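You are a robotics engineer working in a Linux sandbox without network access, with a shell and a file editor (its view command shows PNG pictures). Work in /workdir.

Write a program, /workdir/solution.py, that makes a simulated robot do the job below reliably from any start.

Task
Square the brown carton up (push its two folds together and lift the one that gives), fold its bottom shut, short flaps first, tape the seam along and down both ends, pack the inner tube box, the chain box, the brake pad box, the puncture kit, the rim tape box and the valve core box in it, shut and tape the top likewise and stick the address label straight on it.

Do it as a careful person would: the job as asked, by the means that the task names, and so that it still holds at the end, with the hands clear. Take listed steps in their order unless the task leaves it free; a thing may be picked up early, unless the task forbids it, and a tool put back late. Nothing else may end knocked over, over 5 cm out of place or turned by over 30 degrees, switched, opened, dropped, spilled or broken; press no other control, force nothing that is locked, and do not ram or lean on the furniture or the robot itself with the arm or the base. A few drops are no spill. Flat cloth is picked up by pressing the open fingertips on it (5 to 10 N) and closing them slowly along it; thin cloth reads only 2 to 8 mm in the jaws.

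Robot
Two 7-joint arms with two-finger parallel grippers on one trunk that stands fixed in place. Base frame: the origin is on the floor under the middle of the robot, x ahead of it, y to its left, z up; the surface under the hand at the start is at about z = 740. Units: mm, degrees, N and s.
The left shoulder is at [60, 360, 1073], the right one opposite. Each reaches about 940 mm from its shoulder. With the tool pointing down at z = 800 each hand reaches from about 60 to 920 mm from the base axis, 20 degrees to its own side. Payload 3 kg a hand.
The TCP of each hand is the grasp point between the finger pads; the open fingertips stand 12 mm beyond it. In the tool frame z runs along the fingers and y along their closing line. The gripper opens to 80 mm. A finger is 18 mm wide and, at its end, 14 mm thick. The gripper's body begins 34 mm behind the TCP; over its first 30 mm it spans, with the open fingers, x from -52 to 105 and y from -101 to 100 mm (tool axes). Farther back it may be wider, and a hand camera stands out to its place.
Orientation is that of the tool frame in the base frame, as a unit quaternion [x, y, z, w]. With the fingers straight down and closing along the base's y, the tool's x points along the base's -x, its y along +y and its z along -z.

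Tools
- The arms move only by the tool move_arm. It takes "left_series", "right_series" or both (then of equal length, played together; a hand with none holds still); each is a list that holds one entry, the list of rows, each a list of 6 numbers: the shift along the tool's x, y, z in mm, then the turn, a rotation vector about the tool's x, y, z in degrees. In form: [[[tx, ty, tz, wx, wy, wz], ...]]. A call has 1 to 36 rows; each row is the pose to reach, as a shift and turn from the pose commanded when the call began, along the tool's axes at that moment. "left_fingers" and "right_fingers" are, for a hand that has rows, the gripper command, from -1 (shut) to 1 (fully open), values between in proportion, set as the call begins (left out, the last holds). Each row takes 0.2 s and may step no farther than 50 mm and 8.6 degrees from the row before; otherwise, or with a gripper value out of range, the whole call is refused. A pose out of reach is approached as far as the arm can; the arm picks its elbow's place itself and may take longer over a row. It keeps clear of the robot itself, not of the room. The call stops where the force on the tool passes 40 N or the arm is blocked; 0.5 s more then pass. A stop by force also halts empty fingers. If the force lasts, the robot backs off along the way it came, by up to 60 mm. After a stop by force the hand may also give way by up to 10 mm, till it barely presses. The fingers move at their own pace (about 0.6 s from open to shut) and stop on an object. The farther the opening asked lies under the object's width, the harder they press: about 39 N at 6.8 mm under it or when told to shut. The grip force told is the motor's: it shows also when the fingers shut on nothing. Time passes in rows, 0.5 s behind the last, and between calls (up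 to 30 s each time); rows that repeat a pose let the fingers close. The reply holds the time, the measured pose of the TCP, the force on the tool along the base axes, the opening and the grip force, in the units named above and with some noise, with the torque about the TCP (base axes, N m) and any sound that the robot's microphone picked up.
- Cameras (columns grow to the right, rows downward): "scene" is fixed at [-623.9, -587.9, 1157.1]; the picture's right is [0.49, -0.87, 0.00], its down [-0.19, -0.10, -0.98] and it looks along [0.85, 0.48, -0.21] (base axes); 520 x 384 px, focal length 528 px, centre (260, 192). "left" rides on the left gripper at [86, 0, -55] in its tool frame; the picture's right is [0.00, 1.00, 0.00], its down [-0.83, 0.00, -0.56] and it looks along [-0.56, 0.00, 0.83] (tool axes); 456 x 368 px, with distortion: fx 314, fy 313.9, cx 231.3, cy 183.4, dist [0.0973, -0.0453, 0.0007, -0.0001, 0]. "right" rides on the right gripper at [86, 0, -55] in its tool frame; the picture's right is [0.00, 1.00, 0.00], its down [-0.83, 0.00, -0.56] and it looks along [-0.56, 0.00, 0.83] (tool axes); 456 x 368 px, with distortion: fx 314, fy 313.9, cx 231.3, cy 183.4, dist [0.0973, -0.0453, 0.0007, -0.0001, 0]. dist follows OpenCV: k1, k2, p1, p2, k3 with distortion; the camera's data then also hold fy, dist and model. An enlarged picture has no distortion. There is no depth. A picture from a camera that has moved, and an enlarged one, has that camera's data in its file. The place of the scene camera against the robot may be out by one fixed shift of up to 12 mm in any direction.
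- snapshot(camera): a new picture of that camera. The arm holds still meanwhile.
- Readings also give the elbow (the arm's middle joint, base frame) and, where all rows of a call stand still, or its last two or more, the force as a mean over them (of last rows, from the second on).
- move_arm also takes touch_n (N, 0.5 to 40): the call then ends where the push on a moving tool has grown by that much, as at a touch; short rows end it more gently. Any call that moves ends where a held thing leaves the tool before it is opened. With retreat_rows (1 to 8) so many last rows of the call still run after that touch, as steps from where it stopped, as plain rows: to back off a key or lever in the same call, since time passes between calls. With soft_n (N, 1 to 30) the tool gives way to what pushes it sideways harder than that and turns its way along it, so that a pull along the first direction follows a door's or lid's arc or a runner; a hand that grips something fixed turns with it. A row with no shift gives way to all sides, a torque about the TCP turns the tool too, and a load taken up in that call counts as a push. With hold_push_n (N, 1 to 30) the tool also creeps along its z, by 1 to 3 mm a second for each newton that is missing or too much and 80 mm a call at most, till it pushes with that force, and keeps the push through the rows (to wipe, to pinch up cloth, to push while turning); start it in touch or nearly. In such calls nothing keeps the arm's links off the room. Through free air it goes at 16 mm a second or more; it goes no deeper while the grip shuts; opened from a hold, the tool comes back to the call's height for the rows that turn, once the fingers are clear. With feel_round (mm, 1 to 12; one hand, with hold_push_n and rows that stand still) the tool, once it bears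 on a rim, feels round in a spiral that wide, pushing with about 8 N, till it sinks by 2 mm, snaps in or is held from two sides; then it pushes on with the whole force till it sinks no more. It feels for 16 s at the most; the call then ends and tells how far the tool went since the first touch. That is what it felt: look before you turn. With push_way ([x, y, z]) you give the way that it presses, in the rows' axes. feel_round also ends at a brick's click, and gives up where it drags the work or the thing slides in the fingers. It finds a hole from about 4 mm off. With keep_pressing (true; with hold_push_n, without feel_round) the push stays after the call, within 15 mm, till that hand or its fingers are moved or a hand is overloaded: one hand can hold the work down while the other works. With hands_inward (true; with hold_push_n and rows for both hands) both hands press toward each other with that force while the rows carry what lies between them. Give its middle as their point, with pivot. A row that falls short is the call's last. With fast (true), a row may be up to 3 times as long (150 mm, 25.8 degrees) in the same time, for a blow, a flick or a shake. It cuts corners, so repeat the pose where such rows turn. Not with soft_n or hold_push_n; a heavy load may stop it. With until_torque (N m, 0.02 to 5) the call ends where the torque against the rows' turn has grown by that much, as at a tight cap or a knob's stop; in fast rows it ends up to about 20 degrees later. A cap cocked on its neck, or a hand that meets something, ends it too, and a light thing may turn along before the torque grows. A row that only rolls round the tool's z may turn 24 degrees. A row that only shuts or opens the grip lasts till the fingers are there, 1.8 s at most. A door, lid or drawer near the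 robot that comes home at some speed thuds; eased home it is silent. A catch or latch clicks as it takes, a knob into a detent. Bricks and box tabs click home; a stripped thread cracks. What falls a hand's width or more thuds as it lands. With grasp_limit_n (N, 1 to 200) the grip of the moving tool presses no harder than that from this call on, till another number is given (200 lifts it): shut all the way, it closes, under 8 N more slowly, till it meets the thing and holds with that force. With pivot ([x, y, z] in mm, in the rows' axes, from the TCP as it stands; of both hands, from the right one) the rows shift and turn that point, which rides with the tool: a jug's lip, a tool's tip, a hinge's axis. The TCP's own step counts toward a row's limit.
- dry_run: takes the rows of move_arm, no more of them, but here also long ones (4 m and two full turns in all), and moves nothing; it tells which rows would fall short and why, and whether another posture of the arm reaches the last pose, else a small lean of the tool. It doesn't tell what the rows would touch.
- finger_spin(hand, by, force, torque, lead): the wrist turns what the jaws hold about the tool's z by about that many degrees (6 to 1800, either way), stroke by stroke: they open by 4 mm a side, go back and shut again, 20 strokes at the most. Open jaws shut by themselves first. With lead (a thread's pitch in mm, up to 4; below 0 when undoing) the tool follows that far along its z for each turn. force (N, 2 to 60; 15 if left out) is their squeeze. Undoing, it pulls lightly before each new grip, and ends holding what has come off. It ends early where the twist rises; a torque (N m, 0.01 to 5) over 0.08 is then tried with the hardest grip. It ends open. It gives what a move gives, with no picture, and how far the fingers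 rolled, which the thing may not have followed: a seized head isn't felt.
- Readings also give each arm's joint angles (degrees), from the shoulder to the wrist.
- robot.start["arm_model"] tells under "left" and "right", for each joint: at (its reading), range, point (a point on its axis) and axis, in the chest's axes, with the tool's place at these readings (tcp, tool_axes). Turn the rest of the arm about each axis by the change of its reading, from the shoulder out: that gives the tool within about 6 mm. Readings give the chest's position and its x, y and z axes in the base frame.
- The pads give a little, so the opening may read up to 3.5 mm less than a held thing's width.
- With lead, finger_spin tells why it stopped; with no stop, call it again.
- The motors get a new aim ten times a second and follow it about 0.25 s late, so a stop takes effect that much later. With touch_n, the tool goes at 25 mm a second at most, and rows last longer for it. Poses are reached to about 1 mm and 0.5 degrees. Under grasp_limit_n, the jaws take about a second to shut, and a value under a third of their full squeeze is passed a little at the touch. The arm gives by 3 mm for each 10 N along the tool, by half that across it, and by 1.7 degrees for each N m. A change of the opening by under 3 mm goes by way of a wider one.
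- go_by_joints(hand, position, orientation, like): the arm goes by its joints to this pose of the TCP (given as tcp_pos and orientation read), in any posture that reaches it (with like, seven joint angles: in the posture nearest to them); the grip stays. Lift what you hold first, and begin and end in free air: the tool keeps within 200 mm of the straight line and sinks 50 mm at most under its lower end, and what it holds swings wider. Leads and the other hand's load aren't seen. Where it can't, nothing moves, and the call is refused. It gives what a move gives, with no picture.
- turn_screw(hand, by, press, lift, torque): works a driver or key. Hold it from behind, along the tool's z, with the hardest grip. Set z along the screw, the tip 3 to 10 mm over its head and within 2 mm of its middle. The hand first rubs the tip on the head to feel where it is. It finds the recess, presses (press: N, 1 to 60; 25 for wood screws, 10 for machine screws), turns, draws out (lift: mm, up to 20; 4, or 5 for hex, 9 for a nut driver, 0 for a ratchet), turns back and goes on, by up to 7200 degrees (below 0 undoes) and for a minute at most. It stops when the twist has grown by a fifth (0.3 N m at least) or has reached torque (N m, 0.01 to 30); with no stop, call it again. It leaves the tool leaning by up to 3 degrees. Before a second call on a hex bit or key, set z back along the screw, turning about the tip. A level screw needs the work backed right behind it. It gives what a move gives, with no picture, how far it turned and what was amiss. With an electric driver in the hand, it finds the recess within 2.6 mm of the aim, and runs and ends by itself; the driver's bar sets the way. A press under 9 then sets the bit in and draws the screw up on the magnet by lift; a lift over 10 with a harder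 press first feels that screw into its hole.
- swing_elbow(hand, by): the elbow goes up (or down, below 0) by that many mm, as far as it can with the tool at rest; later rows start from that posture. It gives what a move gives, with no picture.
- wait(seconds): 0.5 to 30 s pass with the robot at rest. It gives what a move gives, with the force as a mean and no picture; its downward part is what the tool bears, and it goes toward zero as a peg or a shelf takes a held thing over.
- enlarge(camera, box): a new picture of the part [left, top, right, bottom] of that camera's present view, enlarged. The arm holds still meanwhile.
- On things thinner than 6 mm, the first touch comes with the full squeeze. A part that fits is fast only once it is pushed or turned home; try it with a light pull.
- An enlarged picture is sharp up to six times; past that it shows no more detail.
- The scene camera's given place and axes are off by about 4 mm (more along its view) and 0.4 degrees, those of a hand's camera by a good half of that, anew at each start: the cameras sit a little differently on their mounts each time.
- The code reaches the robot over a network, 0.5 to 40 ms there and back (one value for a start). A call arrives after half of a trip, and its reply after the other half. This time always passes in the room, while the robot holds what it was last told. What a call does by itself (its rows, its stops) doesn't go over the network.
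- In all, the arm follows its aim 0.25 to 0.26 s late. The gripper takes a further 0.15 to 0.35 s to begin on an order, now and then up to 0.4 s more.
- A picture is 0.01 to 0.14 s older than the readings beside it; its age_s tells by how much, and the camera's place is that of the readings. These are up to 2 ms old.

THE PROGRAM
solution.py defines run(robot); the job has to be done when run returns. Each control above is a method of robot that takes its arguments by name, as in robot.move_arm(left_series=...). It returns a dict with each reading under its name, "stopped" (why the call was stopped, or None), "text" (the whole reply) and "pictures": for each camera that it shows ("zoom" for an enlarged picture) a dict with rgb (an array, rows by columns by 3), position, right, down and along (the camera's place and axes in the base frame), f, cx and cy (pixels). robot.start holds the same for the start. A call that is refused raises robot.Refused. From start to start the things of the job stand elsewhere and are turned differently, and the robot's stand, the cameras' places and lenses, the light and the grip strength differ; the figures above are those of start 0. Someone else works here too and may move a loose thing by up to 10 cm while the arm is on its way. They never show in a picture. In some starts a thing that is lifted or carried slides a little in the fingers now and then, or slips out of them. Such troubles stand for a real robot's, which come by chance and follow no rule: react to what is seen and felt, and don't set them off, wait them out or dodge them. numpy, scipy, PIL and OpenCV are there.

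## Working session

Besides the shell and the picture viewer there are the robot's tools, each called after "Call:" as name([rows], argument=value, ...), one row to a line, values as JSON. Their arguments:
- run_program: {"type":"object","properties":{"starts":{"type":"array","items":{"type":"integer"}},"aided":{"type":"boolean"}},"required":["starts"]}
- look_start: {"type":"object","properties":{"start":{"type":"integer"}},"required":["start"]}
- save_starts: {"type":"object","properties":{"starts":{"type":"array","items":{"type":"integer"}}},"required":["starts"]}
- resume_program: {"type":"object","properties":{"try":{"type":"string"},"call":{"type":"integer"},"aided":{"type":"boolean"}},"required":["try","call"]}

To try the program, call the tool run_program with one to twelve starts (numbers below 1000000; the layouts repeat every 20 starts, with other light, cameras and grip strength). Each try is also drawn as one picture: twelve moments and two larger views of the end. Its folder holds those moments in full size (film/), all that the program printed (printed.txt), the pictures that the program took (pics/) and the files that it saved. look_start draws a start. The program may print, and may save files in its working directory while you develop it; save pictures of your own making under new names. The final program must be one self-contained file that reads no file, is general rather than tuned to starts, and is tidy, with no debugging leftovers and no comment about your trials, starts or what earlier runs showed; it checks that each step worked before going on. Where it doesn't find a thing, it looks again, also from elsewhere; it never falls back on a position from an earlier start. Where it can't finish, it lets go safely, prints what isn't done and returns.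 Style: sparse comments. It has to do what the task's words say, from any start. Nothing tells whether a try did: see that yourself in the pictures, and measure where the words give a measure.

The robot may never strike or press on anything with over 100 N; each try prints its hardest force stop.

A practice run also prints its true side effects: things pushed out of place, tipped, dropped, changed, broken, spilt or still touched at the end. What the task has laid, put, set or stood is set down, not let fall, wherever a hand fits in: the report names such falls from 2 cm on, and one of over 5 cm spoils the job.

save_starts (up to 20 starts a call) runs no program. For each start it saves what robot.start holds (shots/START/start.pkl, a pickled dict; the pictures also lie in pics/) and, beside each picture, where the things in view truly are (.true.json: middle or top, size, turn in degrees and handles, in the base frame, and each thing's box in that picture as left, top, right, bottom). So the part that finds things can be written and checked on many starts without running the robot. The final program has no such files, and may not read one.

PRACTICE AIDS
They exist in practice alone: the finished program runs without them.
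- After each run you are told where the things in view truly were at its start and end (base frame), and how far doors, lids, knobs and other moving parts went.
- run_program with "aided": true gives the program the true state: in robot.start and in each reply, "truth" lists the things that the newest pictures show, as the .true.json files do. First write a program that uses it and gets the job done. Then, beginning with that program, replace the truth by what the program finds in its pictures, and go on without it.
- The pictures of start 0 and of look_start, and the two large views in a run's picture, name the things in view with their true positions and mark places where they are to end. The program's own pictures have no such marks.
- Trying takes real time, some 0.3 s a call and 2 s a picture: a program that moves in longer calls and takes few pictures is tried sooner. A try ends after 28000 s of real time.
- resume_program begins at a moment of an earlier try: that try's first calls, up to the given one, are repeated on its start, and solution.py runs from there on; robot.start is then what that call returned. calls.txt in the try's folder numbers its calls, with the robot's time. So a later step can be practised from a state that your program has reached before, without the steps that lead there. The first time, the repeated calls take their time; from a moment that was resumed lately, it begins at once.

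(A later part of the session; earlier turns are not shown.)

```bash
cd /workdir; cat src/f_job.py src/z_run.py
```

```text
# ---------------------------------------------------------------- the job

SURVEY = (((440, 330), (440, -300)), ((680, 330), (680, -300)), ((680, 20), None), ((440, 20), None))
SPLAYED = -66


def place_of(pose):
    return vec(*pose[0][:2], bearing(pose[1][:, 0]))


def box_solid(p, size):
    return solid(spot(*p), (-size[0] / 2, size[0] / 2), (-size[1] / 2, size[1] / 2), (0, size[2]))


def body_outline(height):
    return wire(block((-113.5, 113.5), (-78.5, 78.5), (5,)), 14), wire(block((-113.5, 113.5), (-78.5, 78.5), (height,)), 25)


class Job:
    """What is known about the bench, and the steps. Each step looks before it acts and may be run again."""

    def __init__(self, robot):
        self.bot = Robot(robot)
        self.flat = self.tube = self.carton = self.gun = self.label = self.leaflet = self.edge = None
        self.rim, self.flaps = RIM_BOTTOM_UP, vec(0, 0, 0, 0)
        self.goods, self.packed = {}, []

    # ---- looking

    def scan(self, offset=(0, 0)):
        views = []
        for targets in SURVEY:
            poses = {hand: camera_pose(vec(*np.add(xy, offset), TABLE), -X, 14 + (xy[0] - 440) / 22, 495)
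                     for hand, xy in zip(HANDS, targets) if xy}
            self.bot.travel(**poses, gaps=80)
            views += [self.bot.look(hand) for hand in poses]
        return views

    def seek(self, what, finder, *sources):
        """What the finder makes of the first set of views in which it finds the thing."""
        for source in sources:
            found = finder(source())
            if found is not None:
                return found
        raise Failed(f'the {what} is not to be seen')

    def look_around(self, pose, height, turn=0, distance=430):
        """Pictures from both hands, one on each side of something of that height."""
        poses = [camera_pose(up(pose, height / 2)[0], side * heading(90 + turn), 36, distance) for side in (1, -1)]
        self.bot.travel(*poses, gaps=80)
        return [self.bot.look(hand) for hand in HANDS]

    def around(self, pose, height):
        return [functools.partial(self.look_around, pose, height, *case) for case in ((0, 430), (-25, 480), (20, 480))]

    def see_carton(self):
        p = self.seek('carton', lambda views: find_carton(views, self.rim, place_of(self.carton), self.flaps),
                      *self.around(self.carton, self.rim + 40))
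        self.carton, self.shear, self.flaps = spot(*p[:3]), p[3], p[4:]

    def is_free(self, p, name):
        """Whether a box could stand at p, given the other things on the bench."""
        return p[0] > self.edge and clearance(vec(*p[:2], TABLE + 10)[None], self.solids(name, carton=True)) > 8

    def survey(self):
        scans = [functools.cache(functools.partial(self.scan, offset)) for offset in ((0, 0), (-70, 90), (60, -70))]
        self.edge = find_edge(scans[0]())
        self.flat = spot(*self.seek('flat carton', find_flat, *scans))
        self.gun = self.seek('tape gun', find_gun, *scans)
        self.label = self.seek('address label', find_label, *scans)
        self.leaflet = find_leaflet(scans[0](), self.flat[0][:2] + (290, -40))
        for name in sorted(GOODS, key=lambda name: GOODS[name][1] is None):
            self.goods[name] = self.seek(name, lambda views: find_box(views, name, lambda p: self.is_free(p, name)), *scans)

    # ---- planning

    def solids(self, but=None, carton=False):
        """The things that stand on the bench."""
        gun = spot(*self.gun, GUN_Z)
        found = [box_solid(p, GOODS[name][0]) for name, p in self.goods.items() if name != but]
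        found += [solid(gun, (-295, -163), (19, 41), (-30, 13)), solid(gun, (-70, 14), (-14, 22), (-30, 28)),
                  solid(gun, (-175, -60), (15, 75), (-30, -26)),
                  solid(gun, (-105, -105), (57, 57), (-30, 28), 52.5), solid(spot(*self.label), (-57, 85), (-60, 60), (0, 75))]
        if self.leaflet is not None:
            found.append(solid(mul(spot(*self.leaflet), (0 * Z, rot(Y, 36))), (0, 200), (-230, 230), (0, 330)))
        if carton and self.carton is None:
            found.append(solid(self.flat, (-127, 127), (-260, 110), (0, 20)))
        elif carton:
            found.append(solid(self.carton, (-114, 114), (-79, 79), (0, self.rim)))
            for (kind, side), a in zip(FLAPS, self.flaps):
                hinge, out, along, face = flap_frame(kind, side, self.rim, a)
                half = 108 if kind == 'long' else 73
                flap = mul(self.carton, (hinge, np.column_stack([np.cross(along, face), along, face])))
                found.append(solid(flap, (-half, half), (0, 76), (0, 4)))
        return found

    def plan(self, now, yaws, work, more=lambda place: 0):
        """A free place for the standing carton, near `now`, at which the hands can reach the poses of `work`."""
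        solids, foot = self.solids(), wire(block((-113.5, 113.5), (-78.5, 78.5), (10,)), 14)
        places = [spot(x, y, yaw) for x in np.arange(max(self.edge + 60, 380), 640, 24) for y in range(-120, 201, 24) for yaw in yaws]
        places = [(0.01 * np.linalg.norm(place[0] - now[0]) + crowding(apply(place, foot), solids, 20)
                   + max(0, self.edge + 5 - apply(place, foot)[:, 0].min()) / 6 + more(place), place) for place in places]
        places = sorted(places, key=lambda pair: pair[0])[:300]
        strain = sum(self.bot.arm[hand].strain([mul(place, pose) for _, place in places for pose in poses])
                     .reshape(len(places), -1).max(1) for hand, poses in zip(HANDS, work))
        points = np.vstack([hand_points(pose, 80) for poses in work for pose in poses])
        options = [(cost + extra, place) for (cost, place), extra in zip(places, strain)]
        return choose(options, lambda place: [crowding(apply(place, points), solids)])[1]

    def station(self):
        """The place at which the long flaps are folded and the seam is taped."""
        rim = self.rim
        work = joined(both(on_end, (-20, rim - 27, 15)), both(on_long, (rim, min(self.flaps[2:]), 0, 30), (rim, 90)),
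                      [[on_seam(rim, 0), beside_seam(rim, 0)],
                       [taping(rim, *case) for case in ((150, 30, 0), (140, -52, 0), (-127, -50, 56), (-160, 83, 20))]])
        hand = hand_points(mul(spot(*self.gun, GUN_Z), GUN_PICK), 55)
        gun = apply(mul(taping(rim, 145, -52, 0), inv(GUN_GRIP)), np.vstack([disc(0, 0, 15, (-28, 28)), disc(-105, 57, 53, (-28, 28))]))
        solids = self.solids()

        def more(place):
            return (crowding(hand, [solid(place, (-114, 114), (-79, 79), (0, rim + 60))], 20) + crowding(apply(place, gun), solids)
                    + abs(bearing(place[1][:, 0]) - 36) / 8)
        return self.plan(self.carton, range(18, 55, 6), work, more)

    # ---- two-handed moves

    def clamp(self, carton, grip, hands=HANDS):
        """Takes the carton between both hands with grip(side, press), and returns their poses in its frame."""
        def at(press):
            return dict(zip(hands, carried(both(grip, (press,)), carton)))
        self.bot.travel(**{hand: poses[0] for hand, poses in at(-18).items()}, gaps=80)
        across, press = unit(grip(1, 0)[0] - grip(-1, 0)[0]) @ carton[1].T, 2
        while press < 16:
            self.bot.move(**at(press), step=8, hold=2)
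            force = (self.bot.force(hands[0]) - self.bot.force(hands[1])) @ across / 2
            if force > 11:
                return both(grip, (press,))
            press += (13.5 - force) / 3.2
        raise Failed('the hands do not get hold of the carton')

    def set_down(self, place, held, clear, hands=HANDS):
        self.bot.move(**dict(zip(hands, carried(held, up(place, 7)))), step=20)
        self.bot.move(**dict(zip(hands, carried(held, place))), step=3, hold=1)
        self.bot.move(**dict(zip(hands, carried(clear, place))), step=7)

    def carry(self, goal):
        def grip(side, press):
            return on_end(side, press, self.rim - 27, 15)
        held, solids = self.clamp(self.carton, grip), self.solids()
        way = [between(self.carton, goal, k) for k in np.linspace(0, 1, 8)]
        foot = wire(block((-113.5, 113.5), (-78.5, 78.5), (10,)), 14)
        lift = 7 if clearance(np.vstack([apply(place, foot) for place in way]), solids) > 8 else 68
        self.bot.move(*carried(held, *(up(place, lift) for place in way)), step=20)
        self.carton = goal
        self.set_down(goal, held, both(grip, (-20,)))

    def sweep(self, pose, cases, **options):
        self.bot.move(*carried(both(pose, *cases), self.carton), **options)

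    def start_at(self, pose, case, gap):
        self.bot.travel(*(poses[0] for poses in carried(both(pose, case), self.carton)), gaps=gap)

    # ---- the steps

    def hands_at(self, carton):
        """The hands that take the +y and the -y side of the flat or lying carton."""
        return HANDS if carton[1][1, 1] > -0.4 else HANDS[::-1]

    def plan_clamp(self, tube):
        """The cost and the hands' roll for taking the lying carton by its ends."""
        solids = self.solids()

        def troubles(roll):
            for hand, poses in zip(self.hands_at(tube), carried(both(on_tube, (-18, roll)), tube)):
                yield crowding(hand_points(poses[0], 80), solids)
                yield self.bot.arm[hand].strain(poses)[0]
        return choose([(abs(roll + 35) / 5, roll) for roll in (-35, -25, -15, -45)], troubles)

    def square(self):
        """Pushes the two folds together, lifts the one that gives, and presses past square so that it stays."""
        p = self.seek('flat carton', lambda views: find_flat(views, self.flat[0][:2]),
                      *self.around(mul(self.flat, (-75 * Y, np.eye(3))), 0), self.scan)
        self.flat = flat = spot(*p)
        hands, solids = self.hands_at(flat), self.solids()

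        def crowded(touches):
            return [crowding(hand_points(mul(flat, on_fold(side, *touches, 2, 0, -110, -6)), gap), solids, 10) * weight
                    for side, gap, weight in ((1, 40, 0.1), (-1, 80, 0.4))]
        touches = choose([(abs(x + 10) / 30 + abs(twist) / 15, (x, twist))
                          for x in range(-42, 43, 12) for twist in range(-60, 61, 20)], crowded)[1]
        slide = choose([(abs(slide - 90) / 30, slide) for slide in (70, 90, 110, 150)],
                       lambda slide: self.plan_clamp(mul(flat, (-slide * Y, np.eye(3))))[:1])[1]

        def folds(*cases):
            return carried(both(on_fold, *((*touches, *case) for case in cases)), flat)

        def push(*cases, **options):
            self.bot.move(**dict(zip(hands, folds(*cases))), **options)
        # Coming from over the carton, the fingers can't land on something that lies beside a fold.
        self.bot.travel(**{hand: poses[0] for hand, poses in zip(hands, folds((2, 0, -110, 12, 60)))}, gaps=dict(zip(hands, (40, 80))))
        push((2, 0, -110, 12, 14), (2, 0, -110, -7, 14), (2, 0, -110, -7, 8), step=12)
        push((2, 0, -110, -7), step=4, hold=1)
        push((2, 0, -110, 7), step=2, hold=2)
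        for cases in squaring(slide):
            push(*cases, step=10, hold=2)
        plus, minus = folds((92, 5, -110 - slide, -10), (92, 5, -110 - slide, -12, 8), (92, 5, -110 - slide, -70, 50))
        self.bot.move(**dict(zip(hands, (plus[0], minus[1]))), step=4)
        self.bot.move(**dict(zip(hands, (up(plus[0], 100), minus[2]))))
        self.bot.above = TABLE + 190
        self.tube = mul(flat, (-slide * Y, np.eye(3)))
        self.see_tube()

    def see_tube(self):
        p = self.seek('squared carton', lambda views: find_tube(views, place_of(self.tube)), *self.around(self.tube, 157))
        self.tube, self.shear = spot(*p[:3]), p[3]

    def stand_up(self):
        """Stands the tube on its top flaps."""
        tube = mul(self.tube, (TUBE_GRIP * sin(self.shear) * Y, np.eye(3)))
        hands, roll = self.hands_at(tube), self.plan_clamp(tube)[1]
        order = 1 if hands == HANDS else -1
        standing = mul((0 * Z, rot(Z, 90 - 90 * order)), TUBE_STANDING)
        work = joined(carried(both(on_tube, (-15, roll)), standing)[::order], both(on_short, (self.rim, 0), (self.rim, 160)),
                      both(on_end, (-20, self.rim - 27, 15)))
        goal = self.plan(tube, range(72, 97, 8), work)
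        held = self.clamp(tube, lambda side, press: on_tube(side, press, roll), hands)
        grip = TUBE_GRIP * Z, np.eye(3)
        ends = mul(tube, grip), mul(mul(goal, standing), grip)
        way = [mul(at_height(between(*ends, k), TABLE + 215), inv(grip)) for k in np.linspace(0, 1, 13)]
        self.bot.move(**dict(zip(hands, carried(held, *way))), step=25)
        self.set_down(mul(goal, standing), held, both(on_tube, (-20, roll)), hands)
        self.carton, self.bot.above = goal, TABLE + 280
        self.see_carton()

    def fold_shorts(self):
        """Bends both short flaps in so far that they stay down."""
        rim, end = self.rim, 160 if self.rim == RIM_BOTTOM_UP else 135
        begin = min(round(min(self.flaps[:2])), 0) if min(self.flaps[:2]) < -15 else 0
        self.start_at(on_short, (rim, begin, 0, 20), 80)
        self.sweep(on_short, [(rim, a) for a in (*range(begin, 0, 8), *range(5, end, 10), end)], step=10, hold=2)
        self.sweep(on_short, [(rim, a) for a in range(end, 69, -15)], step=20)
        self.flaps[:2] = 90
        self.see_carton()
        if min(self.flaps[:2]) < 55:
            raise Failed('the short flaps do not stay down')

    def to_station(self):
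        self.carry(self.station())
        self.see_carton()

    def fold_longs(self):
        """Folds both long flaps over the short ones; they spring back about half way."""
        bot, rim, carton = self.bot, self.rim, self.carton
        begin = [round(a) if a < -15 else 0 for a in self.flaps[2:]]

        def arc(side, a):
            return [mul(carton, on_long(side, rim, b)) for b in (*range(a, 0, 8), *range(0, 91, 10))]
        if rim == RIM_BOTTOM_UP:
            self.start_at(on_long, (rim, min(begin), 0, 20), 60)
            bot.move(arc(1, min(begin)), arc(-1, min(begin)), step=10, hold=2)
        else:
            # The goods keep the short flaps from being bent far in, so one hand holds them down at first.
            bot.travel(mul(carton, on_shorts(40)), mul(carton, on_long(-1, rim, begin[1], 0, 30)), gaps={'left': 80, 'right': 60})
            bot.move(left=mul(carton, on_shorts(-4)), step=12, hold=1)
            bot.move(right=arc(-1, begin[1]) + [mul(carton, on_long(-1, rim, 90, -3.5))], step=10, hold=2)
            beside = mul(carton, on_long(1, rim, begin[0], 0, 30))
            bot.move(left=[mul(carton, on_shorts(90)), up(beside, 100), beside], gaps=60)
            bot.move(left=arc(1, begin[0]), step=10, hold=2)
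        self.sweep(on_long, [(rim, 90, -3.5)], hold=2)
        self.sweep(on_long, [(rim, 70), (rim, 50), (rim, 30), (rim, 30, 20)], step=15)
        self.flaps[2:] = 42
        self.see_carton()
        if min(self.flaps[2:]) < 28:
            raise Failed('the long flaps do not stay in')

    def take_gun(self):
        bot = self.bot

        def over_gun(height):
            bot.travel(right=up(mul(spot(*self.gun, GUN_Z), GUN_PICK), height), gaps=80)
            return [bot.look('right')]
        self.gun = self.seek('tape gun', lambda views: find_gun(views, self.gun[:2]), lambda: over_gun(230), lambda: over_gun(330))
        grasp = mul(spot(*self.gun, GUN_Z), GUN_PICK)
        bot.move(right=up(grasp, 50), gaps=50)
        bot.move(right=grasp, step=12)
        bot.move(gaps={'right': 0}, hold=5)
        if not 18 < bot.gap('right') < 27:
            raise Failed('the tape gun is not in the hand')
        bot.move(right=up(grasp, 60), step=15)
        bot.move(right=up(grasp, 300))

    def put_gun(self):
        bot, grasp = self.bot, mul(spot(*self.gun, GUN_Z), GUN_PICK)
        bot.move(right=[up(grasp, 300), up(grasp, 22)], step=30)
        bot.move(right=up(grasp, -8), step=5, touch_n=6)
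        bot.move(gaps={'right': 55}, hold=3)
        bot.move(right=up(bot.aim['right'], 150))

    def hold_flaps(self):
        """Presses both long flaps flat with the left hand, closing the fingers so that they don't slide."""
        bot, begin = self.bot, np.clip(min(self.flaps[2:]) - 2, 34, 50)
        r = (35 + 3.5 * cos(begin)) / sin(begin)
        bot.travel(left=mul(self.carton, on_seam(self.rim, 80)), gaps=80)
        for a in (begin, 54, 65, 77, 90):
            dz = r * cos(a) + 3.5 * sin(a) - 3.5 - 1.5 * (a > begin)
            bot.move(left=mul(self.carton, on_seam(self.rim, dz)), gaps=2 * (75 - r * sin(a) + 3.5 * cos(a)))
        bot.move(left=mul(self.carton, on_seam(self.rim, -6)), step=3, hold=2)

    def lay_tape(self):
        """Rolls the tape up the far end, along the seam and down the near end, and cuts it there."""
        bot, rim, carton = self.bot, self.rim, self.carton

        def roll(*cases, step=6, turn=7.5):
            bot.move(right=[mul(carton, taping(rim, *case)) for case in cases], step=step, turn=turn, hold=1)
            return (bot.force('right') - weight) @ carton[1]
        weight = 0
        bot.move(right=mul(carton, shift(taping(rim, 140, 63, 0), -100 * Y)), step=25)
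        weight = carton[1] @ roll((150, 30, 0), (142, -52, 0), (136, -52, 0), step=25)
        x = 133
        while roll((x, -52, 0))[0] < 4:
            x -= 2.5
            if x < 108:
                raise Failed('the roller does not meet the carton')
        roll((x, 0, 0), step=8)
        roll(*((x - 9 + 9 * cos(a), 3.5 + 9.5 * sin(a), 0) for a in range(0, 91, 15)), step=5)
        z = 13
        for x in (100, 88, 76):
            z -= (8 - roll((x, z, 0))[2]) / 3
        aside = vec(-40, 110, rim + 83), lean(heading(45), 20)
        bot.move(left=[up(bot.aim['left'], 60), mul(carton, aside), mul(carton, beside_seam(rim, 40))])
        bot.move(left=mul(carton, beside_seam(rim, -6)), gaps=50, step=8, hold=1)
        for x, tilt in ((40, 0), (0, 10), (-40, 25), (-80, 42), (-104, 56)):
            z -= (8 - roll((x, z, tilt), step=8)[2]) / 3
        x = -135
        force = roll((-112, z - 1, 56), (-124, z, 56), (-134, 6, 56), (x, -27, 56), step=4)
        while force[0] > -2.5:
            x += 1.5
            if x > -112:
                raise Failed('the roller does not meet the carton')
            force = roll((x, -27, 56))
        for z in (-21, -27, -34, -42, -50):
            x += np.clip((4 + roll((x, z, 56))[0]) / 4, -2, 0.7)
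        for tilt in (50, 44, 40, 36, 32, 28, 24, 20):
            force = roll((x, -50, tilt), turn=2)
            x += (5 + force[0]) / 1.6 * (force[0] < -7)
        roll((-160, -50, 20), step=5)
        roll((-160, 83, 20), step=15)
        bot.move(left=up(bot.aim['left'], 80))

    def tape(self):
        self.take_gun()
        self.hold_flaps()
        self.lay_tape()
        self.bot.travel(left=camera_pose(up(self.carton, 100)[0], Y, 36, 430))
        self.put_gun()
        self.flaps[:] = 90
        self.see_carton()
        if min(self.flaps[2:]) < 80:
            raise Failed('the tape does not hold the flaps shut')

    def turn_over(self):
        """Turns the carton upright, and sets it down where the goods can be reached beside its open flaps."""
        rim, stay = RIM_UPRIGHT, (0 * Z, np.eye(3))

        def turning(k, press=-15):
            carton, tilt = flipping(stay, stay, k)
            return carried(both(on_end, (press, END_GRIP, tilt)), up(carton, {0: END_GRIP - 190, 1: -11 - END_GRIP}.get(k, 0)))
        self.carry(self.plan(self.carton, range(78, 103, 12), joined(both(on_end, (-20, self.rim - 27, 15)), turning(0), turning(0.5))))
        self.see_carton()
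        work = joined(turning(1), both(in_flap, ('long', 115), ('short', 120)), both(on_short, (rim, SPLAYED, 0, 20), (rim, 135)),
                      [[box_release(name, size) for name, (size, _) in GOODS.items()][::2], []])
        goods = [box_solid(p, GOODS[name][0]) for name, p in self.goods.items()]
        spread = np.vstack([wire(block((-180, 180), (-73, 73), (10,)), 25), wire(block((-108, 108), (-148, 148), (10,)), 25)])
        goal = self.plan(self.carton, range(66, 103, 12), work, lambda place: crowding(apply(place, spread), goods, 60) / 3)
        held = self.clamp(self.carton, lambda side, press: on_end(side, press, END_GRIP, 54))
        press = 113.5 - apply(held[0][0], (-9, 0, 12))[0]
        way = [carried(both(on_end, (press, END_GRIP, tilt)), carton)
               for carton, tilt in (flipping(self.carton, goal, k) for k in np.linspace(0, 1, 25))]
        self.bot.move(*joined(*way), turn=6)
        self.set_down(mul(goal, (178 * Z, rot(X, 180))), *(both(on_end, (p, END_GRIP, 116)) for p in (press, -25)))
        self.carton, self.rim, self.flaps, self.bot.above = goal, rim, vec(0, 0, 0, 0), TABLE + 205
        self.see_carton()

    def splay(self):
        """Bends the top flaps outward, out of the way of the hand."""
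        for kind, end in (('long', 115), ('short', 120)):
            self.start_at(in_flap, (kind, 0, 12), 26)
            self.sweep(in_flap, [(kind, a) for a in (*range(0, end, 10), end)], step=12, hold=2)
            self.sweep(in_flap, [(kind, a) for a in range(end, 40, -15)], step=25)
        self.flaps[:] = SPLAYED
        self.see_carton()
        if max(self.flaps) > -45:
            raise Failed('the top flaps do not stay open')

    def plan_grasp(self, name):
        p, size = self.goods[name], GOODS[name][0]
        solids, arm = self.solids(name, carton=True), self.bot.arm['left']
        turns = (0, 90, 180, 270) if size[0] == size[1] else (90, 270)
        options = [(abs(roll) / 4, mul((vec(*p[:2], TABLE + size[2] / 2), rot(Z, p[2] + turn) @ rot(Y, roll)), box_grasp(name, size)))
                   for turn in turns for roll in (0, -8, 8, -15, 15)]
        strain = arm.strain([pose for _, pose in options])
        return choose([(cost + more + abs(arm.split(pose)[2] - arm.split(self.bot.aim['left'])[2]) / 200, pose)
                       for (cost, pose), more in zip(options, strain)],
                      lambda pose: [crowding(np.vstack([hand_points(up(pose, dz), size[1] + 14) for dz in (0, 30, 60, 90)]), solids, 8)])[1]

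    def pack(self, name):
        bot, size = self.bot, GOODS[name][0]

        def over_box(height):
            bot.travel(left=at_height(self.plan_grasp(name), TABLE + height), gaps=80)
            return [bot.look('left')]

        def finder(views):
            return find_box(views, name, lambda p: self.is_free(p, name), self.goods[name], 150)
        self.goods[name] = self.seek(name, finder, lambda: over_box(220), lambda: over_box(340))
        grasp = self.plan_grasp(name)
        bot.travel(left=up(grasp, 45), gaps=size[1] + 16)
        bot.move(left=grasp, step=15)
        bot.move(gaps={'left': 0}, hold=4)
        if abs(bot.gap('left') - size[1] + 1) > 4:
            raise Failed(f'the {name} is not in the hand')
        release = mul(self.carton, box_release(name, size))
        bot.travel(left=at_height(release, TABLE + 215))
        bot.move(left=up(release, 28), step=30)
        bot.move(left=up(release, -3), step=3, touch_n=3)
        bot.move(gaps={'left': size[1] + 8}, hold=3)
        bot.move(left=at_height(bot.aim['left'], TABLE + 215), step=30)
        del self.goods[name]

    def stick_label(self):
        bot, carton = self.bot, self.carton

        def over_label(distance):
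            bot.travel(right=camera_pose(vec(*self.label[:2], LABEL_Z), -X, 25, distance), gaps=80)
            return [bot.look('right')]
        self.label = self.seek('address label', lambda views: find_label(views, self.label), lambda: over_label(260), lambda: over_label(400))
        end = mul(spot(*self.label, LABEL_Z), (-57 * X, np.eye(3)))

        def peel(*cases):
            return [mul(end, on_label((x, 0, z))) for x, z in cases]
        bot.go('right', shift(peel((0, 93))[0], -20 * Y), LABEL_GRIP_SEED)
        bot.move(right=peel((-8, 23), (-4, 3), (14, 3)), gaps=44, step=15)
        for x, z, gap in ((14, 3, 24), (16, 9, 14), (19, 17, 8), (27, 28, 7), (29, 31, 0)):
            bot.move(right=peel((x, z)), gaps=gap, hold=2)
        bot.move(right=peel((28, 43), (40, 73), (60, 113), (60, 220)), step=10)

        def lay(*cases):
            return [mul(carton, on_label((x, -33, RIM_UPRIGHT + 3.5 + z), curl)) for x, z, curl in cases]

        def press(dz):
            return mul(carton, rest(lean(Y, 50), -19, 19, vec(25, -22, RIM_UPRIGHT + 3.5 + dz), Z))
        bot.travel(left=mul(carton, (vec(25, 150, 210), lean(Y, 50))), gaps=10)
        bot.move(right=lay((1, 170, 52), (1, 100, 52)), step=25)
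        bot.move(right=lay((1, 87, 52), (-23, 68, 54), (-36, 44, 58), (-40, 31, 58)), step=5, hold=1)
        bot.move(left=[mul(carton, (vec(25, 80, 170), lean(Y, 50))), press(15)])
        bot.move(left=press(-4), step=5, hold=1)
        bot.move(gaps={'right': 26}, hold=2)
        bot.move(right=shift(bot.aim['right'], carton[1] @ (-20, -60, 2)), step=4)
        bot.move(left=press(60), right=up(bot.aim['right'], 150))
        self.see_carton()

    def steps(self):
        return [('find the things', self.survey), ('square the carton', self.square), ('stand it bottom up', self.stand_up),
                ('fold the short bottom flaps', self.fold_shorts), ('move it within reach of the tape gun', self.to_station),
                ('fold the long bottom flaps', self.fold_longs), ('tape the bottom', self.tape),
                ('turn it upright', self.turn_over), ('open the top flaps', self.splay),
                *((f'pack the {name}', functools.partial(self.pack, name)) for name in GOODS),
                ('look at the carton', self.see_carton),
                ('fold the short top flaps', self.fold_shorts), ('move it within reach of the tape gun', self.to_station),
                ('fold the long top flaps', self.fold_longs), ('tape the top', self.tape), ('stick the label on', self.stick_label)]


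def run(robot):
    job = Job(robot)
    for name, step in job.steps():
        step()
```

```bash
cd /workdir; cat src/c_vision.py
```

```text
# ---------------------------------------------------------------- vision

CAMERA_AT = vec(86, 0, -55)
CAMERA_ALONG = unit(vec(-0.5614, 0, 0.8275))
MAT_TINT = vec(-0.12, -0.11)
CARD_TINT = vec(0.31, -0.18)


def camera_pose(target, side, tilt, distance):
    """The hand pose that looks at `target` from the direction `side`, `tilt` off the vertical."""
    along = -Z * cos(tilt) - side * sin(tilt)
    down = Z * -sin(tilt) + side * cos(tilt)
    world = np.column_stack([np.cross(-down, along), -down, along])
    R = world @ np.column_stack([Y, np.cross(CAMERA_ALONG, Y), CAMERA_ALONG]).T
    return target - along * distance - R @ CAMERA_AT, R


def ramp(v, low, high):
    return np.clip((v - low) / (high - low), 0, 1).astype(np.float32)


def fill(shape, outlines):
    mask = np.zeros(shape, np.uint8)
    for points in outlines:
        points = np.round(np.clip(points, -2e4, 2e4) * 16).astype(np.int32)
        cv2.fillConvexPoly(mask, cv2.convexHull(points), 1, shift=4)
    return mask


def sample(image, uv, border=0.0):
    uv = np.clip(uv, -9999, 9999).astype(np.float32)
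    return cv2.remap(image, uv[..., 0], uv[..., 1], cv2.INTER_LINEAR,
                     borderMode=cv2.BORDER_CONSTANT, borderValue=border)


class View:
    """A picture without distortion, with its colours taken relative to the bench mat."""

    def __init__(self, picture, tool, gap, mount=np.zeros(6), hidden=()):
        self.K = np.array([[picture['f'], 0, picture['cx']],
                           [0, picture.get('fy', picture['f']), picture['cy']], [0, 0, 1]])
        self.tool = tool
        self.told = vec(*picture['position']), np.column_stack([picture['right'], picture['down'], picture['along']])
        self.eye, self.axes = self.mounted(mount)
        dist = vec(*picture.get('dist', [0] * 5))
        self.rgb = cv2.undistort(np.ascontiguousarray(picture['rgb']), self.K, dist)
        self.shape = self.rgb.shape[:2]
        fingers = [apply(tool, block((-14, 13), (s * (gap / 2 - 2), s * (gap / 2 + 24)), (-34, 14)))
                   for s in (1, -1)]
        inside = cv2.undistort(np.full(self.shape, 255, np.uint8), self.K, dist) > 250
        self.valid = (inside & (self.mask(fingers + list(hidden)) == 0)).astype(np.float32)

        log = np.log(cv2.GaussianBlur(self.rgb.astype(np.float32), (0, 0), 0.7) + 6)
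        tint = log[..., [0, 2]] - log[..., 1:2]
        light = log.mean(2)
        grey = self.mask([apply(tool, block((-4, 8), (s * (gap / 2 + 4), s * (gap / 2 + 12)), (-25, 6)))
                          for s in (1, -1)])
        mat = np.median(tint[grey > 0], 0) + MAT_TINT
        for radius in (0.09, 0.07, 0.05, 0.05):
            is_mat = (np.linalg.norm(tint - mat, axis=2) < radius) & (self.valid > 0)
            if is_mat.sum() > 2000:
                mat = np.median(tint[is_mat], 0)
        tint[np.median(self.rgb, 2) > 247] = mat - MAT_TINT
        self.red, self.blue = np.moveaxis((tint - mat).astype(np.float32), 2, 0)
        light -= np.median(light[is_mat] if is_mat.any() else light)
        weight = is_mat.astype(np.float32)
        self.light = light - cv2.blur(light * weight, (91, 91)) / (cv2.blur(weight, (91, 91)) + 0.02)

    def mounted(self, mount):
        """The camera's pose, given how it is shifted and turned on its mount."""
        return mul(self.told, (mount[:3], Rotation.from_rotvec(mount[3:], degrees=True).as_matrix()))

    def project(self, points):
        q = (points - self.eye) @ self.axes
        return q[..., :2] / np.maximum(q[..., 2:], 5) * self.K.diagonal()[:2] + self.K[:2, 2]

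    def mask(self, parts):
        return fill(self.shape, [self.project(p) for p in parts
                                 if ((p - self.eye) @ self.axes[:, 2]).min() > 5])

    def onto(self, points, z):
        """Where the rays through these points meet the level z."""
        d = points - self.eye
        return self.eye + d * (z - self.eye[2]) / np.minimum(d[..., 2:], -1)

    def values(self, image, points):
        """The image's values at those of the points that are in sight."""
        uv = self.project(np.asarray(points, float))[None]
        return sample(image, uv)[sample(self.valid, uv) > 0.99]

    def hues(self):
        r, b = self.red, self.blue
        return {'blue': ramp(b - r, 0.1, 0.25) * ramp(b, 0.1, 0.2),
                'red': ramp(r + b, 0.3, 0.45) * ramp(r - b, 0.15, 0.3),
                'green': ramp(-r, 0.05, 0.12) * ramp(-b, 0.03, 0.08),
                'yellow': ramp(-b - r, 0.1, 0.25) * ramp(r, 0.05, 0.12)}

    def card(self):
        along = (self.red * CARD_TINT[0] + self.blue * CARD_TINT[1]) / (CARD_TINT @ CARD_TINT)
        across = np.abs(self.red * CARD_TINT[1] - self.blue * CARD_TINT[0]) / np.linalg.norm(CARD_TINT)
        return ramp(along, 0.25, 0.8) * ramp(across / np.maximum(along, 1), 0.22, 0.14)

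    def thing(self):
        return np.maximum(ramp(np.hypot(self.red, self.blue), 0.05, 0.13), ramp(self.light, 0.25, 0.4))

    def grey(self):
        return ramp(np.hypot(self.red + MAT_TINT[0], self.blue + MAT_TINT[1]), 0.13, 0.07)

    def white(self):
        return self.grey * ramp(self.light, 0.15, 0.4)


def search(view, score, model, guess, yaws, radius, ring=14, count=1):
    """The best places (contrast, x, y, yaw) for the outline of model((x, y, yaw)) near a guess."""
    parts = model((*guess, yaws[0]))
    z = np.mean([p[:, 2].mean() for p in parts])
    extent = min(np.linalg.norm(view.onto(np.vstack(parts), z)[:, :2] - guess, axis=1).max(), 500)
    step = np.clip(extent / 25, 3.5, 8)
    half = int((extent + 2 * ring) / step)
    n = half + int(radius / step)
    a, b = np.meshgrid(*[np.arange(-n, n + 1) * step] * 2)
    uv = view.project(np.dstack([a + guess[0], b + guess[1], np.full_like(a, z)]))
    plan = sample((score - 0.5) * view.valid, uv)
    kernel = cv2.getStructuringElement(cv2.MORPH_ELLIPSE, (2 * round(ring / step) + 1,) * 2)
    maps = []
    for yaw in yaws:
        outlines = [(view.onto(p, z)[:, :2] - guess) / step + half for p in model((*guess, yaw))]
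        inner = fill((2 * half + 1,) * 2, outlines).astype(np.float32)
        outer = cv2.dilate(inner, kernel) - inner
        maps.append(cv2.matchTemplate(plan, inner / inner.sum() - outer / outer.sum(), cv2.TM_CCORR))
    best, which = np.max(maps, 0), np.argmax(maps, 0)
    found = []
    for _ in range(count):
        i, j = np.unravel_index(best.argmax(), best.shape)
        found.append((best[i, j], guess[0] + (j - n + half) * step, guess[1] + (i - n + half) * step,
                      yaws[which[i, j]]))
        best[max(i - 11, 0):i + 12, max(j - 11, 0):j + 12] = -1
    return found


def outline_points(view, parts):
    """Points on the outline of convex parts, as (corner, next corner, share, pixel, outward normal)."""
    uv = view.project(np.vstack(parts))
    first, second, share, start = [], [], [], 0
    for part in parts:
        hull = start + cv2.convexHull(uv[start:start + len(part)].astype(np.float32), returnPoints=False).ravel()
        for a, b in zip(hull, np.roll(hull, -1)):
            n = int(min(np.linalg.norm(uv[b] - uv[a]) / 4 + 0.3, 150))
            first += [a] * n
            second += [b] * n
            share += [(k + 0.5) / n for k in range(n)]
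        start += len(part)
    first, second, share = np.array(first, int), np.array(second, int), np.array(share)[:, None]
    edge = uv[second] - uv[first]
    normal = edge[:, ::-1] * (1, -1) / np.linalg.norm(edge, axis=1, keepdims=True)
    pixel = uv[first] + share * edge
    covered = view.mask(parts).astype(np.float32)
    keep = np.ones(len(pixel), bool)
    for d in (-3, 2, 5) if len(pixel) else ():
        probe = (pixel + d * normal)[None]
        keep &= (sample(view.valid, probe)[0] > 0.99) & ((d < 0) | (sample(covered, probe)[0] < 0.5))
    return first[keep], second[keep], share[keep], pixel[keep], normal[keep]


def fit(sights, guess, spread, reaches=(14, 10, 7, 5, 4, 3, 3)):
    """Moves the outline of model(p) onto the score's edges, for each (view, score, model) in sights.

    Returns p and the share of the visible outline that lies on an edge. Blur may swell the outline evenly."""
    p = np.array(guess, float)
    prior = 1 / np.square([*spread, 0.7])
    nudges = np.diag(np.minimum(spread, 5) / 5)
    for reach in reaches:
        offsets = np.arange(-reach - 2.75, reach + 3, 0.5)
        where = offsets[6:-5] - 0.25
        shapes, J, gaps, strength = {}, [], [], []
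        for view, score, model in sights:
            if model not in shapes:
                shapes[model] = model(p), np.array([np.vstack(model(p + e)) for e in nudges])
            parts, nudged = shapes[model]
            first, second, share, pixel, normal = outline_points(view, parts)
            if not len(pixel):
                continue
            line = pixel[:, None] + offsets[:, None] * normal[:, None]
            total = np.pad(np.cumsum(sample(score, line), 1), ((0, 0), (1, 0)))
            drop = (2 * total[:, 6:-6] - total[:, :-12] - total[:, 12:]) / 6
            drop *= sample(view.valid, line)[:, 11:] > 0.99
            k = np.argmax(drop * (1 - 0.35 * (where / reach) ** 2), 1)
            gaps.append(where[k])
            strength.append(drop[np.arange(len(k)), k])
            moved = (view.project(nudged) - view.project(np.vstack(parts))) / nudges.diagonal()[:, None, None]
            J.append(((moved[:, first] * (1 - share) + moved[:, second] * share) * normal).sum(2).T)
        if not J:
            return p, 0.0
        gaps, strength = np.concatenate(gaps), np.concatenate(strength)
        J = np.column_stack([np.vstack(J), np.ones(len(gaps))])
        move, pull = np.zeros(len(prior)), prior * np.append(guess - p, 0.7)
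        for scale in (reach, reach / 2, reach / 3):
            w = 0.2 * ramp(strength, 0.2, 0.5) / (1 + ((gaps - J @ move) / scale) ** 2) ** 2
            move = np.linalg.solve(J.T @ (J * w[:, None]) + np.diag(prior), J.T @ (w * gaps) + pull)
        p += move[:-1]
    return p, np.sum((np.abs(gaps - J @ move) < 2.5) & (strength > 0.3)) / max(len(gaps), 25)


def find(views, scorer, model, yaws, near=None, radius=330, ring=14, count=1):
    """Candidates (merit, (x, y, yaw)) for a rigid thing, near a place or anywhere in the views."""
    sights = [(view, scorer(view), model) for view in views]
    rough = []
    for view, score, _ in sights:
        guess = view.onto(view.eye + view.axes[:, 2], TABLE)[:2] if near is None else vec(*near[:2])
        rough += [(*hit, view, score) for hit in search(view, score, model, guess, yaws, radius, ring, count)]
    found = []
    for _, x, y, _, view, score in sorted(rough, key=lambda hit: -hit[0])[:2 * count + 1]:
        contrast, *p = search(view, score, model, vec(x, y), yaws, 30, ring)[0]
        p, share = fit(sights, p, (15, 15, 10), (8, 6, 4, 3, 3))
        found.append((share * min(1, contrast / 0.55), p))
    return sorted(found, key=lambda hit: -hit[0])
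```

```bash
cd /workdir; cat src/d_things.py; cat dev/wrap.py; cat dev/b.py
```

```text
# ---------------------------------------------------------------- the things of the job

GOODS = {  # size (long, wide, high) and hue, in the order of packing
    'puncture kit': ((75, 40, 22), 'green'),
    'rim tape box': ((50, 50, 24), 'yellow'),
    'valve core box': ((50, 34, 24), None),
    'brake pad box': ((78, 36, 30), 'red'),
    'inner tube box': ((115, 50, 42), 'blue'),
    'chain box': ((95, 55, 28), None),
}
LABEL_Z = TABLE + 75
GUN_Z = TABLE + 30
RIM_BOTTOM_UP, RIM_UPRIGHT = 177, 101
HINGE = {'long': (Y, 75, 0, 76, 3.5), 'short': (X, 110, -4, 72, 1)}  # outward, offset, drop, length, face


def rigid(*parts, z=TABLE):
    return lambda p: [apply(spot(*p[:3], z), part) for part in parts]


# The flat carton's origin is the middle of its lower long wall; x runs toward the top flaps.
flat_model = rigid(np.vstack([block((-127, 127), (-259,), (4, 12)), block((-127, 127), (-42,), (12,))]),
                   block((-127, 127), (-108, 108), (0, 3.5)),
                   np.vstack([block((-122, 122), (108,), (3, 7)), block((-122, 122), (-40,), (12,))]))
# The gun's origin is its roller; only the red handle and hub are modelled.
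GUN_RED = block((-294, -163), (19.5, 41), (-13, 13)), disc(-105, 57, 37, (24,))
gun_model = rigid(*GUN_RED, z=GUN_Z)
label_model = rigid(block((-57, 57), (-38, 38), (0,)), z=LABEL_Z)
leaflet_model = rigid(np.vstack([block((0,), (-210, 210), (0,)), block((80,), (-210, 210), (110,))]))


def box_model(size, z=TABLE):
    return rigid(block((-size[0] / 2, size[0] / 2), (-size[1] / 2, size[1] / 2), (0, size[2])), z=z)


def box_score(hue):
    def score(view):
        other = [v for name, v in view.hues.items() if name != hue] + [view.card * (hue not in ('yellow', 'red'))]
        return view.thing * (1 - cv2.medianBlur(np.max(other, 0), 5))
    return score


def red_score(view):
    return view.hues['red']


def flap_frame(kind, side, rim, a):
    """Hinge point, outward, along the flap and out of its outer face, for a flap folded inward by a."""
    axis, offset, drop = HINGE[kind][:3]
    out = side * axis
    return out * offset + (rim + drop) * Z, out, Z * cos(a) - out * sin(a), out * cos(a) + Z * sin(a)


FLAPS = (('short', 1), ('short', -1), ('long', 1), ('long', -1))


def carton_model(rim):
    """The standing carton for p = (x, y, yaw, shear, the four angles of its upper FLAPS); x runs along the seam."""
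    def model(p):
        parts = [block((-113.5, 113.5), (-78.5, 78.5), (1, rim - 1))]
        for (kind, side), a in zip(FLAPS, p[4:]):
            hinge, out, along, face = flap_frame(kind, side, rim, a)
            half = 108 if kind == 'long' else 73
            parts.append(hinge + block((-half, half), (0, HINGE[kind][3]), (0, 3.5)) @ [skew(Z) @ out, along, face])
        shear = np.array([[1, 0, 0], [sin(p[3]), 1, 0], [0, 0, 1]])
        return [apply(spot(*p[:3]), part @ shear) for part in parts]
    return model


def tube_model(p):
    """The squared carton lying on its long wall, for p = (x, y, yaw, shear)."""
    ends = [(s * 113.5 + z * sin(p[3]), z * cos(p[3])) for s in (1, -1) for z in (0, 157)]
    return [apply(spot(*p[:3]), [(x, y, z) for x in (-125, 125) for y, z in ends])]


def find_box(views, name, free, near=None, radius=330, size=None):
    """The place (x, y, yaw) of a box on the bench among those that `free` accepts, or None."""
    size, hue = size or GOODS[name][0], GOODS[name][1]
    model = box_model(size)
    best = None
    for merit, p in find(views, box_score(hue), model, np.arange(0, 180, 12.), near, radius, 9, 3):
        if hue:
            inside = [(v.hues[hue], v.mask(model(p)) * v.valid > 0) for v in views]
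            merit *= 0.72 + 0.28 * ramp(max(h[m].sum() / max(m.sum(), 300) for h, m in inside), 0, 0.3)
        if merit > (best[0] if best else 0.6) and free(p):
            best = merit, p


def find_flat(views, near=None):
    """The place of the flat carton; the slit between its upper flaps tells the two ends apart."""
    merit, p = find(views, lambda v: v.card, flat_model, np.arange(0, 180, 6.), near)[0]
    turned = vec(*apply(spot(*p), (0, -150, 0))[:2], p[2] - 180)

    def slit(q):
        lines = [[v.values(v.light, apply(spot(*q), block((-110, -90, -70, 70, 90, 110), (y,), (12,))))
                  for y in range(-47, -32)] for v in views]
        return min([np.ptp([np.mean(s) for s in line]) * -1 for line in lines if min(map(len, line)) > 2] + [0])
    p, share = fit([(v, v.card, flat_model) for v in views], min(p, turned, key=slit), (9, 9, 5), (6, 4, 3))
    return p if min(merit, share) > 0.45 else None


def find_tube(views, near):
    """The place and shear of the squared carton lying on its side, or None."""
    _, p = find(views, lambda v: v.card, lambda q: tube_model((*q, 0)), near[2] + np.arange(-24, 25, 6.), near, 130)[0]
    p, share = fit([(v, v.card, tube_model) for v in views], (*p, 0), (15, 15, 10, 15))
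    return p if share > 0.5 else None


def find_carton(views, rim, near, flaps):
    """The standing carton's p for carton_model, or None; a flap that does not show keeps its given angle."""
    model = carton_model(rim)
    _, p = find(views, lambda v: v.card, lambda q: model((*q, 0, *flaps)), near[2] + np.arange(-24, 25, 6.), near, 130)[0]
    p = vec(*p, 0, *flaps)
    sights = [(v, v.card, model) for v in views]
    gains = [(v, (v.card - 0.5) * v.valid) for v in views]
    for _ in range(2):
        for k, expected in enumerate(flaps, 4):
            trials = [np.r_[p[:k], a, p[k + 1:]] for a in (expected, *range(-90, 91, 9))]
            p = max(trials, key=lambda q: sum(gain[v.mask(model(q)) > 0].sum() for v, gain in gains)
                    - 3 * abs(q[k] - expected))
        p, share = fit(sights, p, (15, 15, 10, 4, 10, 10, 10, 10), (10, 7, 5, 4, 3, 3))
    return p if share > 0.5 else None


def find_gun(views, near=None):
    merit, p = find(views, red_score, gun_model, np.arange(-180, 180, 6.), near, 400 if near is None else 150)[0]
    return p if merit > 0.5 else None


def find_label(views, near=None):
    merit, p = find(views, lambda v: v.white, label_model, np.arange(-90, 90, 8.), near, 330 if near is None else 150, count=2)[0]
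    return vec(*p[:2], wrap(p[2], 180)) if merit > 0.6 else None


def find_leaflet(views, near):
    """The place of the foot of the slanting leaflet behind the work, or None."""
    yaws = np.arange(-25, 26, 5.)
    scores = [(v, (v.thing + v.grey) / 2) for v in views]
    hits = [(*search(v, s, leaflet_model, near, yaws, 200, 25)[0], v, s) for v, s in scores]
    _, x, y, _, view, score = max(hits, key=lambda hit: hit[0])
    contrast, *p = search(view, score, leaflet_model, vec(x, y), yaws, 60, 25)[0]
    p, _ = fit([(v, v.thing, leaflet_model) for v in views], p, (30, 30, 10), (20, 14, 8, 5))
    return p if contrast > 0.15 else None


def find_edge(views):
    """How far ahead the bench begins."""
    xs, begins = np.arange(100., 600, 2), []
    for view in views:
        mat = (1 - view.thing) * view.valid
        for y in view.eye[1] + np.arange(-150, 151, 30):
            line = sample(mat, view.project(block(xs, (y,), (TABLE,)))[None])[0] > 0.7
            runs = np.flatnonzero(np.convolve(line, np.ones(8), 'valid') == 8)
            begins += list(xs[runs[:1]])
    return np.percentile(begins, 20)


# ================= dev wrapper
import pickle, base64, time, builtins, traceback
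np.set_printoptions(precision=1, suppress=True, linewidth=200)
_log = open('log.txt', 'w')
def log(*a): builtins.print(*a, file=_log, flush=True)
class Proxy:
    def __init__(s, r, n=0, start=None):
        s.r, s.n, s.Refused, s.truth, s.t = r, n, r.Refused, {}, 0
        s.start = {**(start or {}), **r.start}
    def __getattr__(s, name):
        def call(**k):
            rep = getattr(s.r, name)(**k); s.n += 1; s.t = rep.get('time_s', s.t)
            if name in ('snapshot', 'enlarge'):
                for t in rep.get('truth') or []: s.truth[t['name']] = t; t['n'] = s.n
            elif VERBOSE or rep.get('stopped'):
                log('    %d %s %.0fs' % (s.n, name[:4], s.t), *['%s %s F%s g%.0f q%s' % (h[0], np.round(rep[h + '_tcp_pos']).astype(int), vec(*rep[h + '_ft_force']), rep[h + '_finger_gap'], np.round(rep[h + '_joint angles']).astype(int).tolist() if VERBOSE > 1 or rep.get('stopped') else '') for h in HANDS if VERBOSE > 1 or rep.get('stopped') or h + '_series' in k or k.get('hand') == h], str(rep.get('stopped') or '')[:150])
            snd = [l for l in rep.get('text', '').split('\n') if 'sound' in l.lower() or 'heard' in l.lower()]
            if snd: log('    %d SOUND' % s.n, snd)
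            return rep
        return call
def true_carton(px):
    T = px.truth; o = []
    if 'brown carton' in T:
        t = T['brown carton']; o.append('C%s y%s t%s' % (t['centre'], t['yaw'], t['tilt']))
    for n, t in sorted(T.items()):
        if 'now' in t and t['n'] >= px.n - 1: o.append('%s=%g' % (''.join(w[0] for w in n.split()[2:]), t['now']))
    return ' '.join(o)
def shot(px, tag, views, parts):
    ims = []
    for v in views:
        im = v.rgb.copy()
        if parts is not None:
            for p in outline_points(v, parts)[3]: cv2.circle(im, (int(round(p[0])), int(round(p[1]))), 1, (255, 0, 255), -1)
        ims.append(im)
    cv2.imwrite('v%03d_%s.png' % (px.n, tag), np.hstack(ims)[:, :, ::-1])
    pickle.dump([(v.picture, v.tool, v.gap_, v.hidden) for v in views], open('v%03d_%s.pkl' % (px.n, tag), 'wb'))
_vi = View.__init__
def _vi2(s, picture, tool, gap, mount=np.zeros(6), hidden=()):
    _vi(s, picture, tool, gap, mount, hidden); s.picture, s.gap_, s.hidden = picture, gap, hidden
View.__init__ = _vi2
def terr(px, name, xy, yaw, per=180):
    t = px.truth.get(name)
    return '' if not t else 'err %s %.1f' % (np.array(xy) - t['centre'][:2], wrap(yaw - t['yaw'], per))
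def hook(px):
    g = globals()
    def wrapf(name, model, extra):
        f = g[name]
        def w(views, *a, **k):
            t0 = time.process_time(); p = f(views, *a, **k)
            log('  %d %s' % (px.n, name), a[0] if a and isinstance(a[0], str) else '', None if p is None else vec(*p), '' if p is None and name != 'find_carton' else extra(p, *a), '%.1fs' % (time.process_time() - t0))
            if len(views) < 4 or p is None or name == 'find_flat': shot(px, name[5:], views, None if p is None else model(p, *a))
            return p
        g[name] = w
    def flat_err(p, *a):
        t = px.truth.get('brown carton'); return terr(px, 'brown carton', p[:2], p[2] - 90, 360)
    def carton_err(p, *a):
        t = px.truth.get('brown carton')
        if not t or p is None: return true_carton(px)
        d = (vec(*t['centre'][:2], 0) - vec(*p[:2], 0)) @ rot(Z, p[2])
        return 'err [%.1f %.1f] %.1f | ' % (d[0] - 0 * sin(p[3]), abs(d[1]) - 76.75, wrap(p[2] + p[3] - t['yaw'], 180)) + true_carton(px)
    wrapf('find_flat', lambda p, *a: flat_model(p), flat_err)
    wrapf('find_tube', lambda p, *a: tube_model(p), lambda p, *a: flat_err(p) + ' ' + true_carton(px))
    wrapf('find_carton', lambda p, rim, *a: carton_model(rim)(p), carton_err)
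    wrapf('find_gun', lambda p, *a: gun_model(p), lambda p, *a: terr(px, 'red tape gun', apply(spot(*p), (-140, 48, 0))[:2], p[2]))
    wrapf('find_label', lambda p, *a: label_model(p), lambda p, *a: terr(px, 'address label', p[:2], p[2] - 90))
    wrapf('find_box', lambda p, n, *a: box_model(GOODS[n][0])(p), lambda p, n, *a: terr(px, n, p[:2], p[2], 90 if 'rim' in n else 180))
    plan = Job.plan
    def plan2(s, *a, **k):
        t0 = time.process_time(); r = plan(s, *a, **k); log('  plan', place_of(r), 'cost %.1f' % LASTC[0], '%.1fs' % (time.process_time() - t0)); return r
    Job.plan = plan2
    ch = g['choose']
    def ch2(*a):
        r = ch(*a); LASTC[0] = r[0]
        if not isinstance(r[1], tuple) or np.ndim(r[1][0]) == 0: log('  choose', r)
        return r
    g['choose'] = ch2
LASTC = [0]
def run(robot):
    ck = pickle.loads(base64.b64decode(RESUME)) if RESUME else None
    px = Proxy(robot, ck['n'] if ck else 0, ck and ck['start']); hook(px)
    job = Job(px); first = 0
    if ck:
        job.__dict__.update(ck['job']); job.bot.__dict__.update(ck['bot']); first = ck['i']
    try:
        if 'experiment' in globals(): return experiment(job, px)
        for i, (name, step) in enumerate(job.steps()):
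            if i < first: continue
            if i > LAST: break
            pickle.dump({'n': px.n, 'i': i, 'start': {k: px.start[k] for k in ('arm_model', 'chest position')},
                         'job': {k: v for k, v in job.__dict__.items() if k != 'bot'},
                         'bot': {k: getattr(job.bot, k) for k in ('aim', 'above', 'mount')}}, open('ck%02d.pkl' % i, 'wb'))
            log('== %d %s (call %d, %.0fs)' % (i, name, px.n, px.t))
            if hasattr(job, 'attempt'): job.attempt(name, step)
            else: step()
        log('DONE', px.n, px.t)
    except Exception as e:
        log('FAILED', repr(e), [(f.name, f.lineno) for f in traceback.extract_tb(e.__traceback__)][1:])
        for h in HANDS: log('   ', h, job.bot.pose(h)[0], 'aim', job.bot.aim[h][0], np.round(job.bot.reply[h + '_joint angles']))
        log(job.bot.reply.get('text', '')[-400:])
    for cam in ('scene', 'left', 'right'):
        cv2.imwrite('end_%s.png' % cam, px.snapshot(camera=cam)['pictures'][cam]['rgb'][:, :, ::-1])
    log('end', true_carton(px))
"""b.py [final] [last=N] [v=N] [from=TRY:STEP] [x=file]"""
import sys,glob,base64,pickle
o=dict((a.split('=')+[''])[:2] for a in sys.argv[1:])
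src=''.join(open(f).read() for f in sorted(glob.glob('/workdir/src/[a-z]_*.py')))
if 'final' not in o:
    res=''
    if 'from' in o:
        t,i=o['from'].split(':'); d=glob.glob('/workdir/runs/%s*'%t); assert len(d)==1,d
        raw=open('%s/ck%02d.pkl'%(d[0],int(i)),'rb').read(); res=base64.b64encode(raw).decode(); print('try',d[0].split('/')[-1],'call',pickle.loads(raw)['n'])
    src+='\nRESUME=%r\nLAST=%s\nVERBOSE=%s\n'%(res,o.get('last',99),o.get('v',1))+open('/workdir/dev/wrap.py').read()
    if 'x' in o: src+=open(o['x']).read()
open('/workdir/solution.py','w').write(src); compile(src,'s','exec')
```

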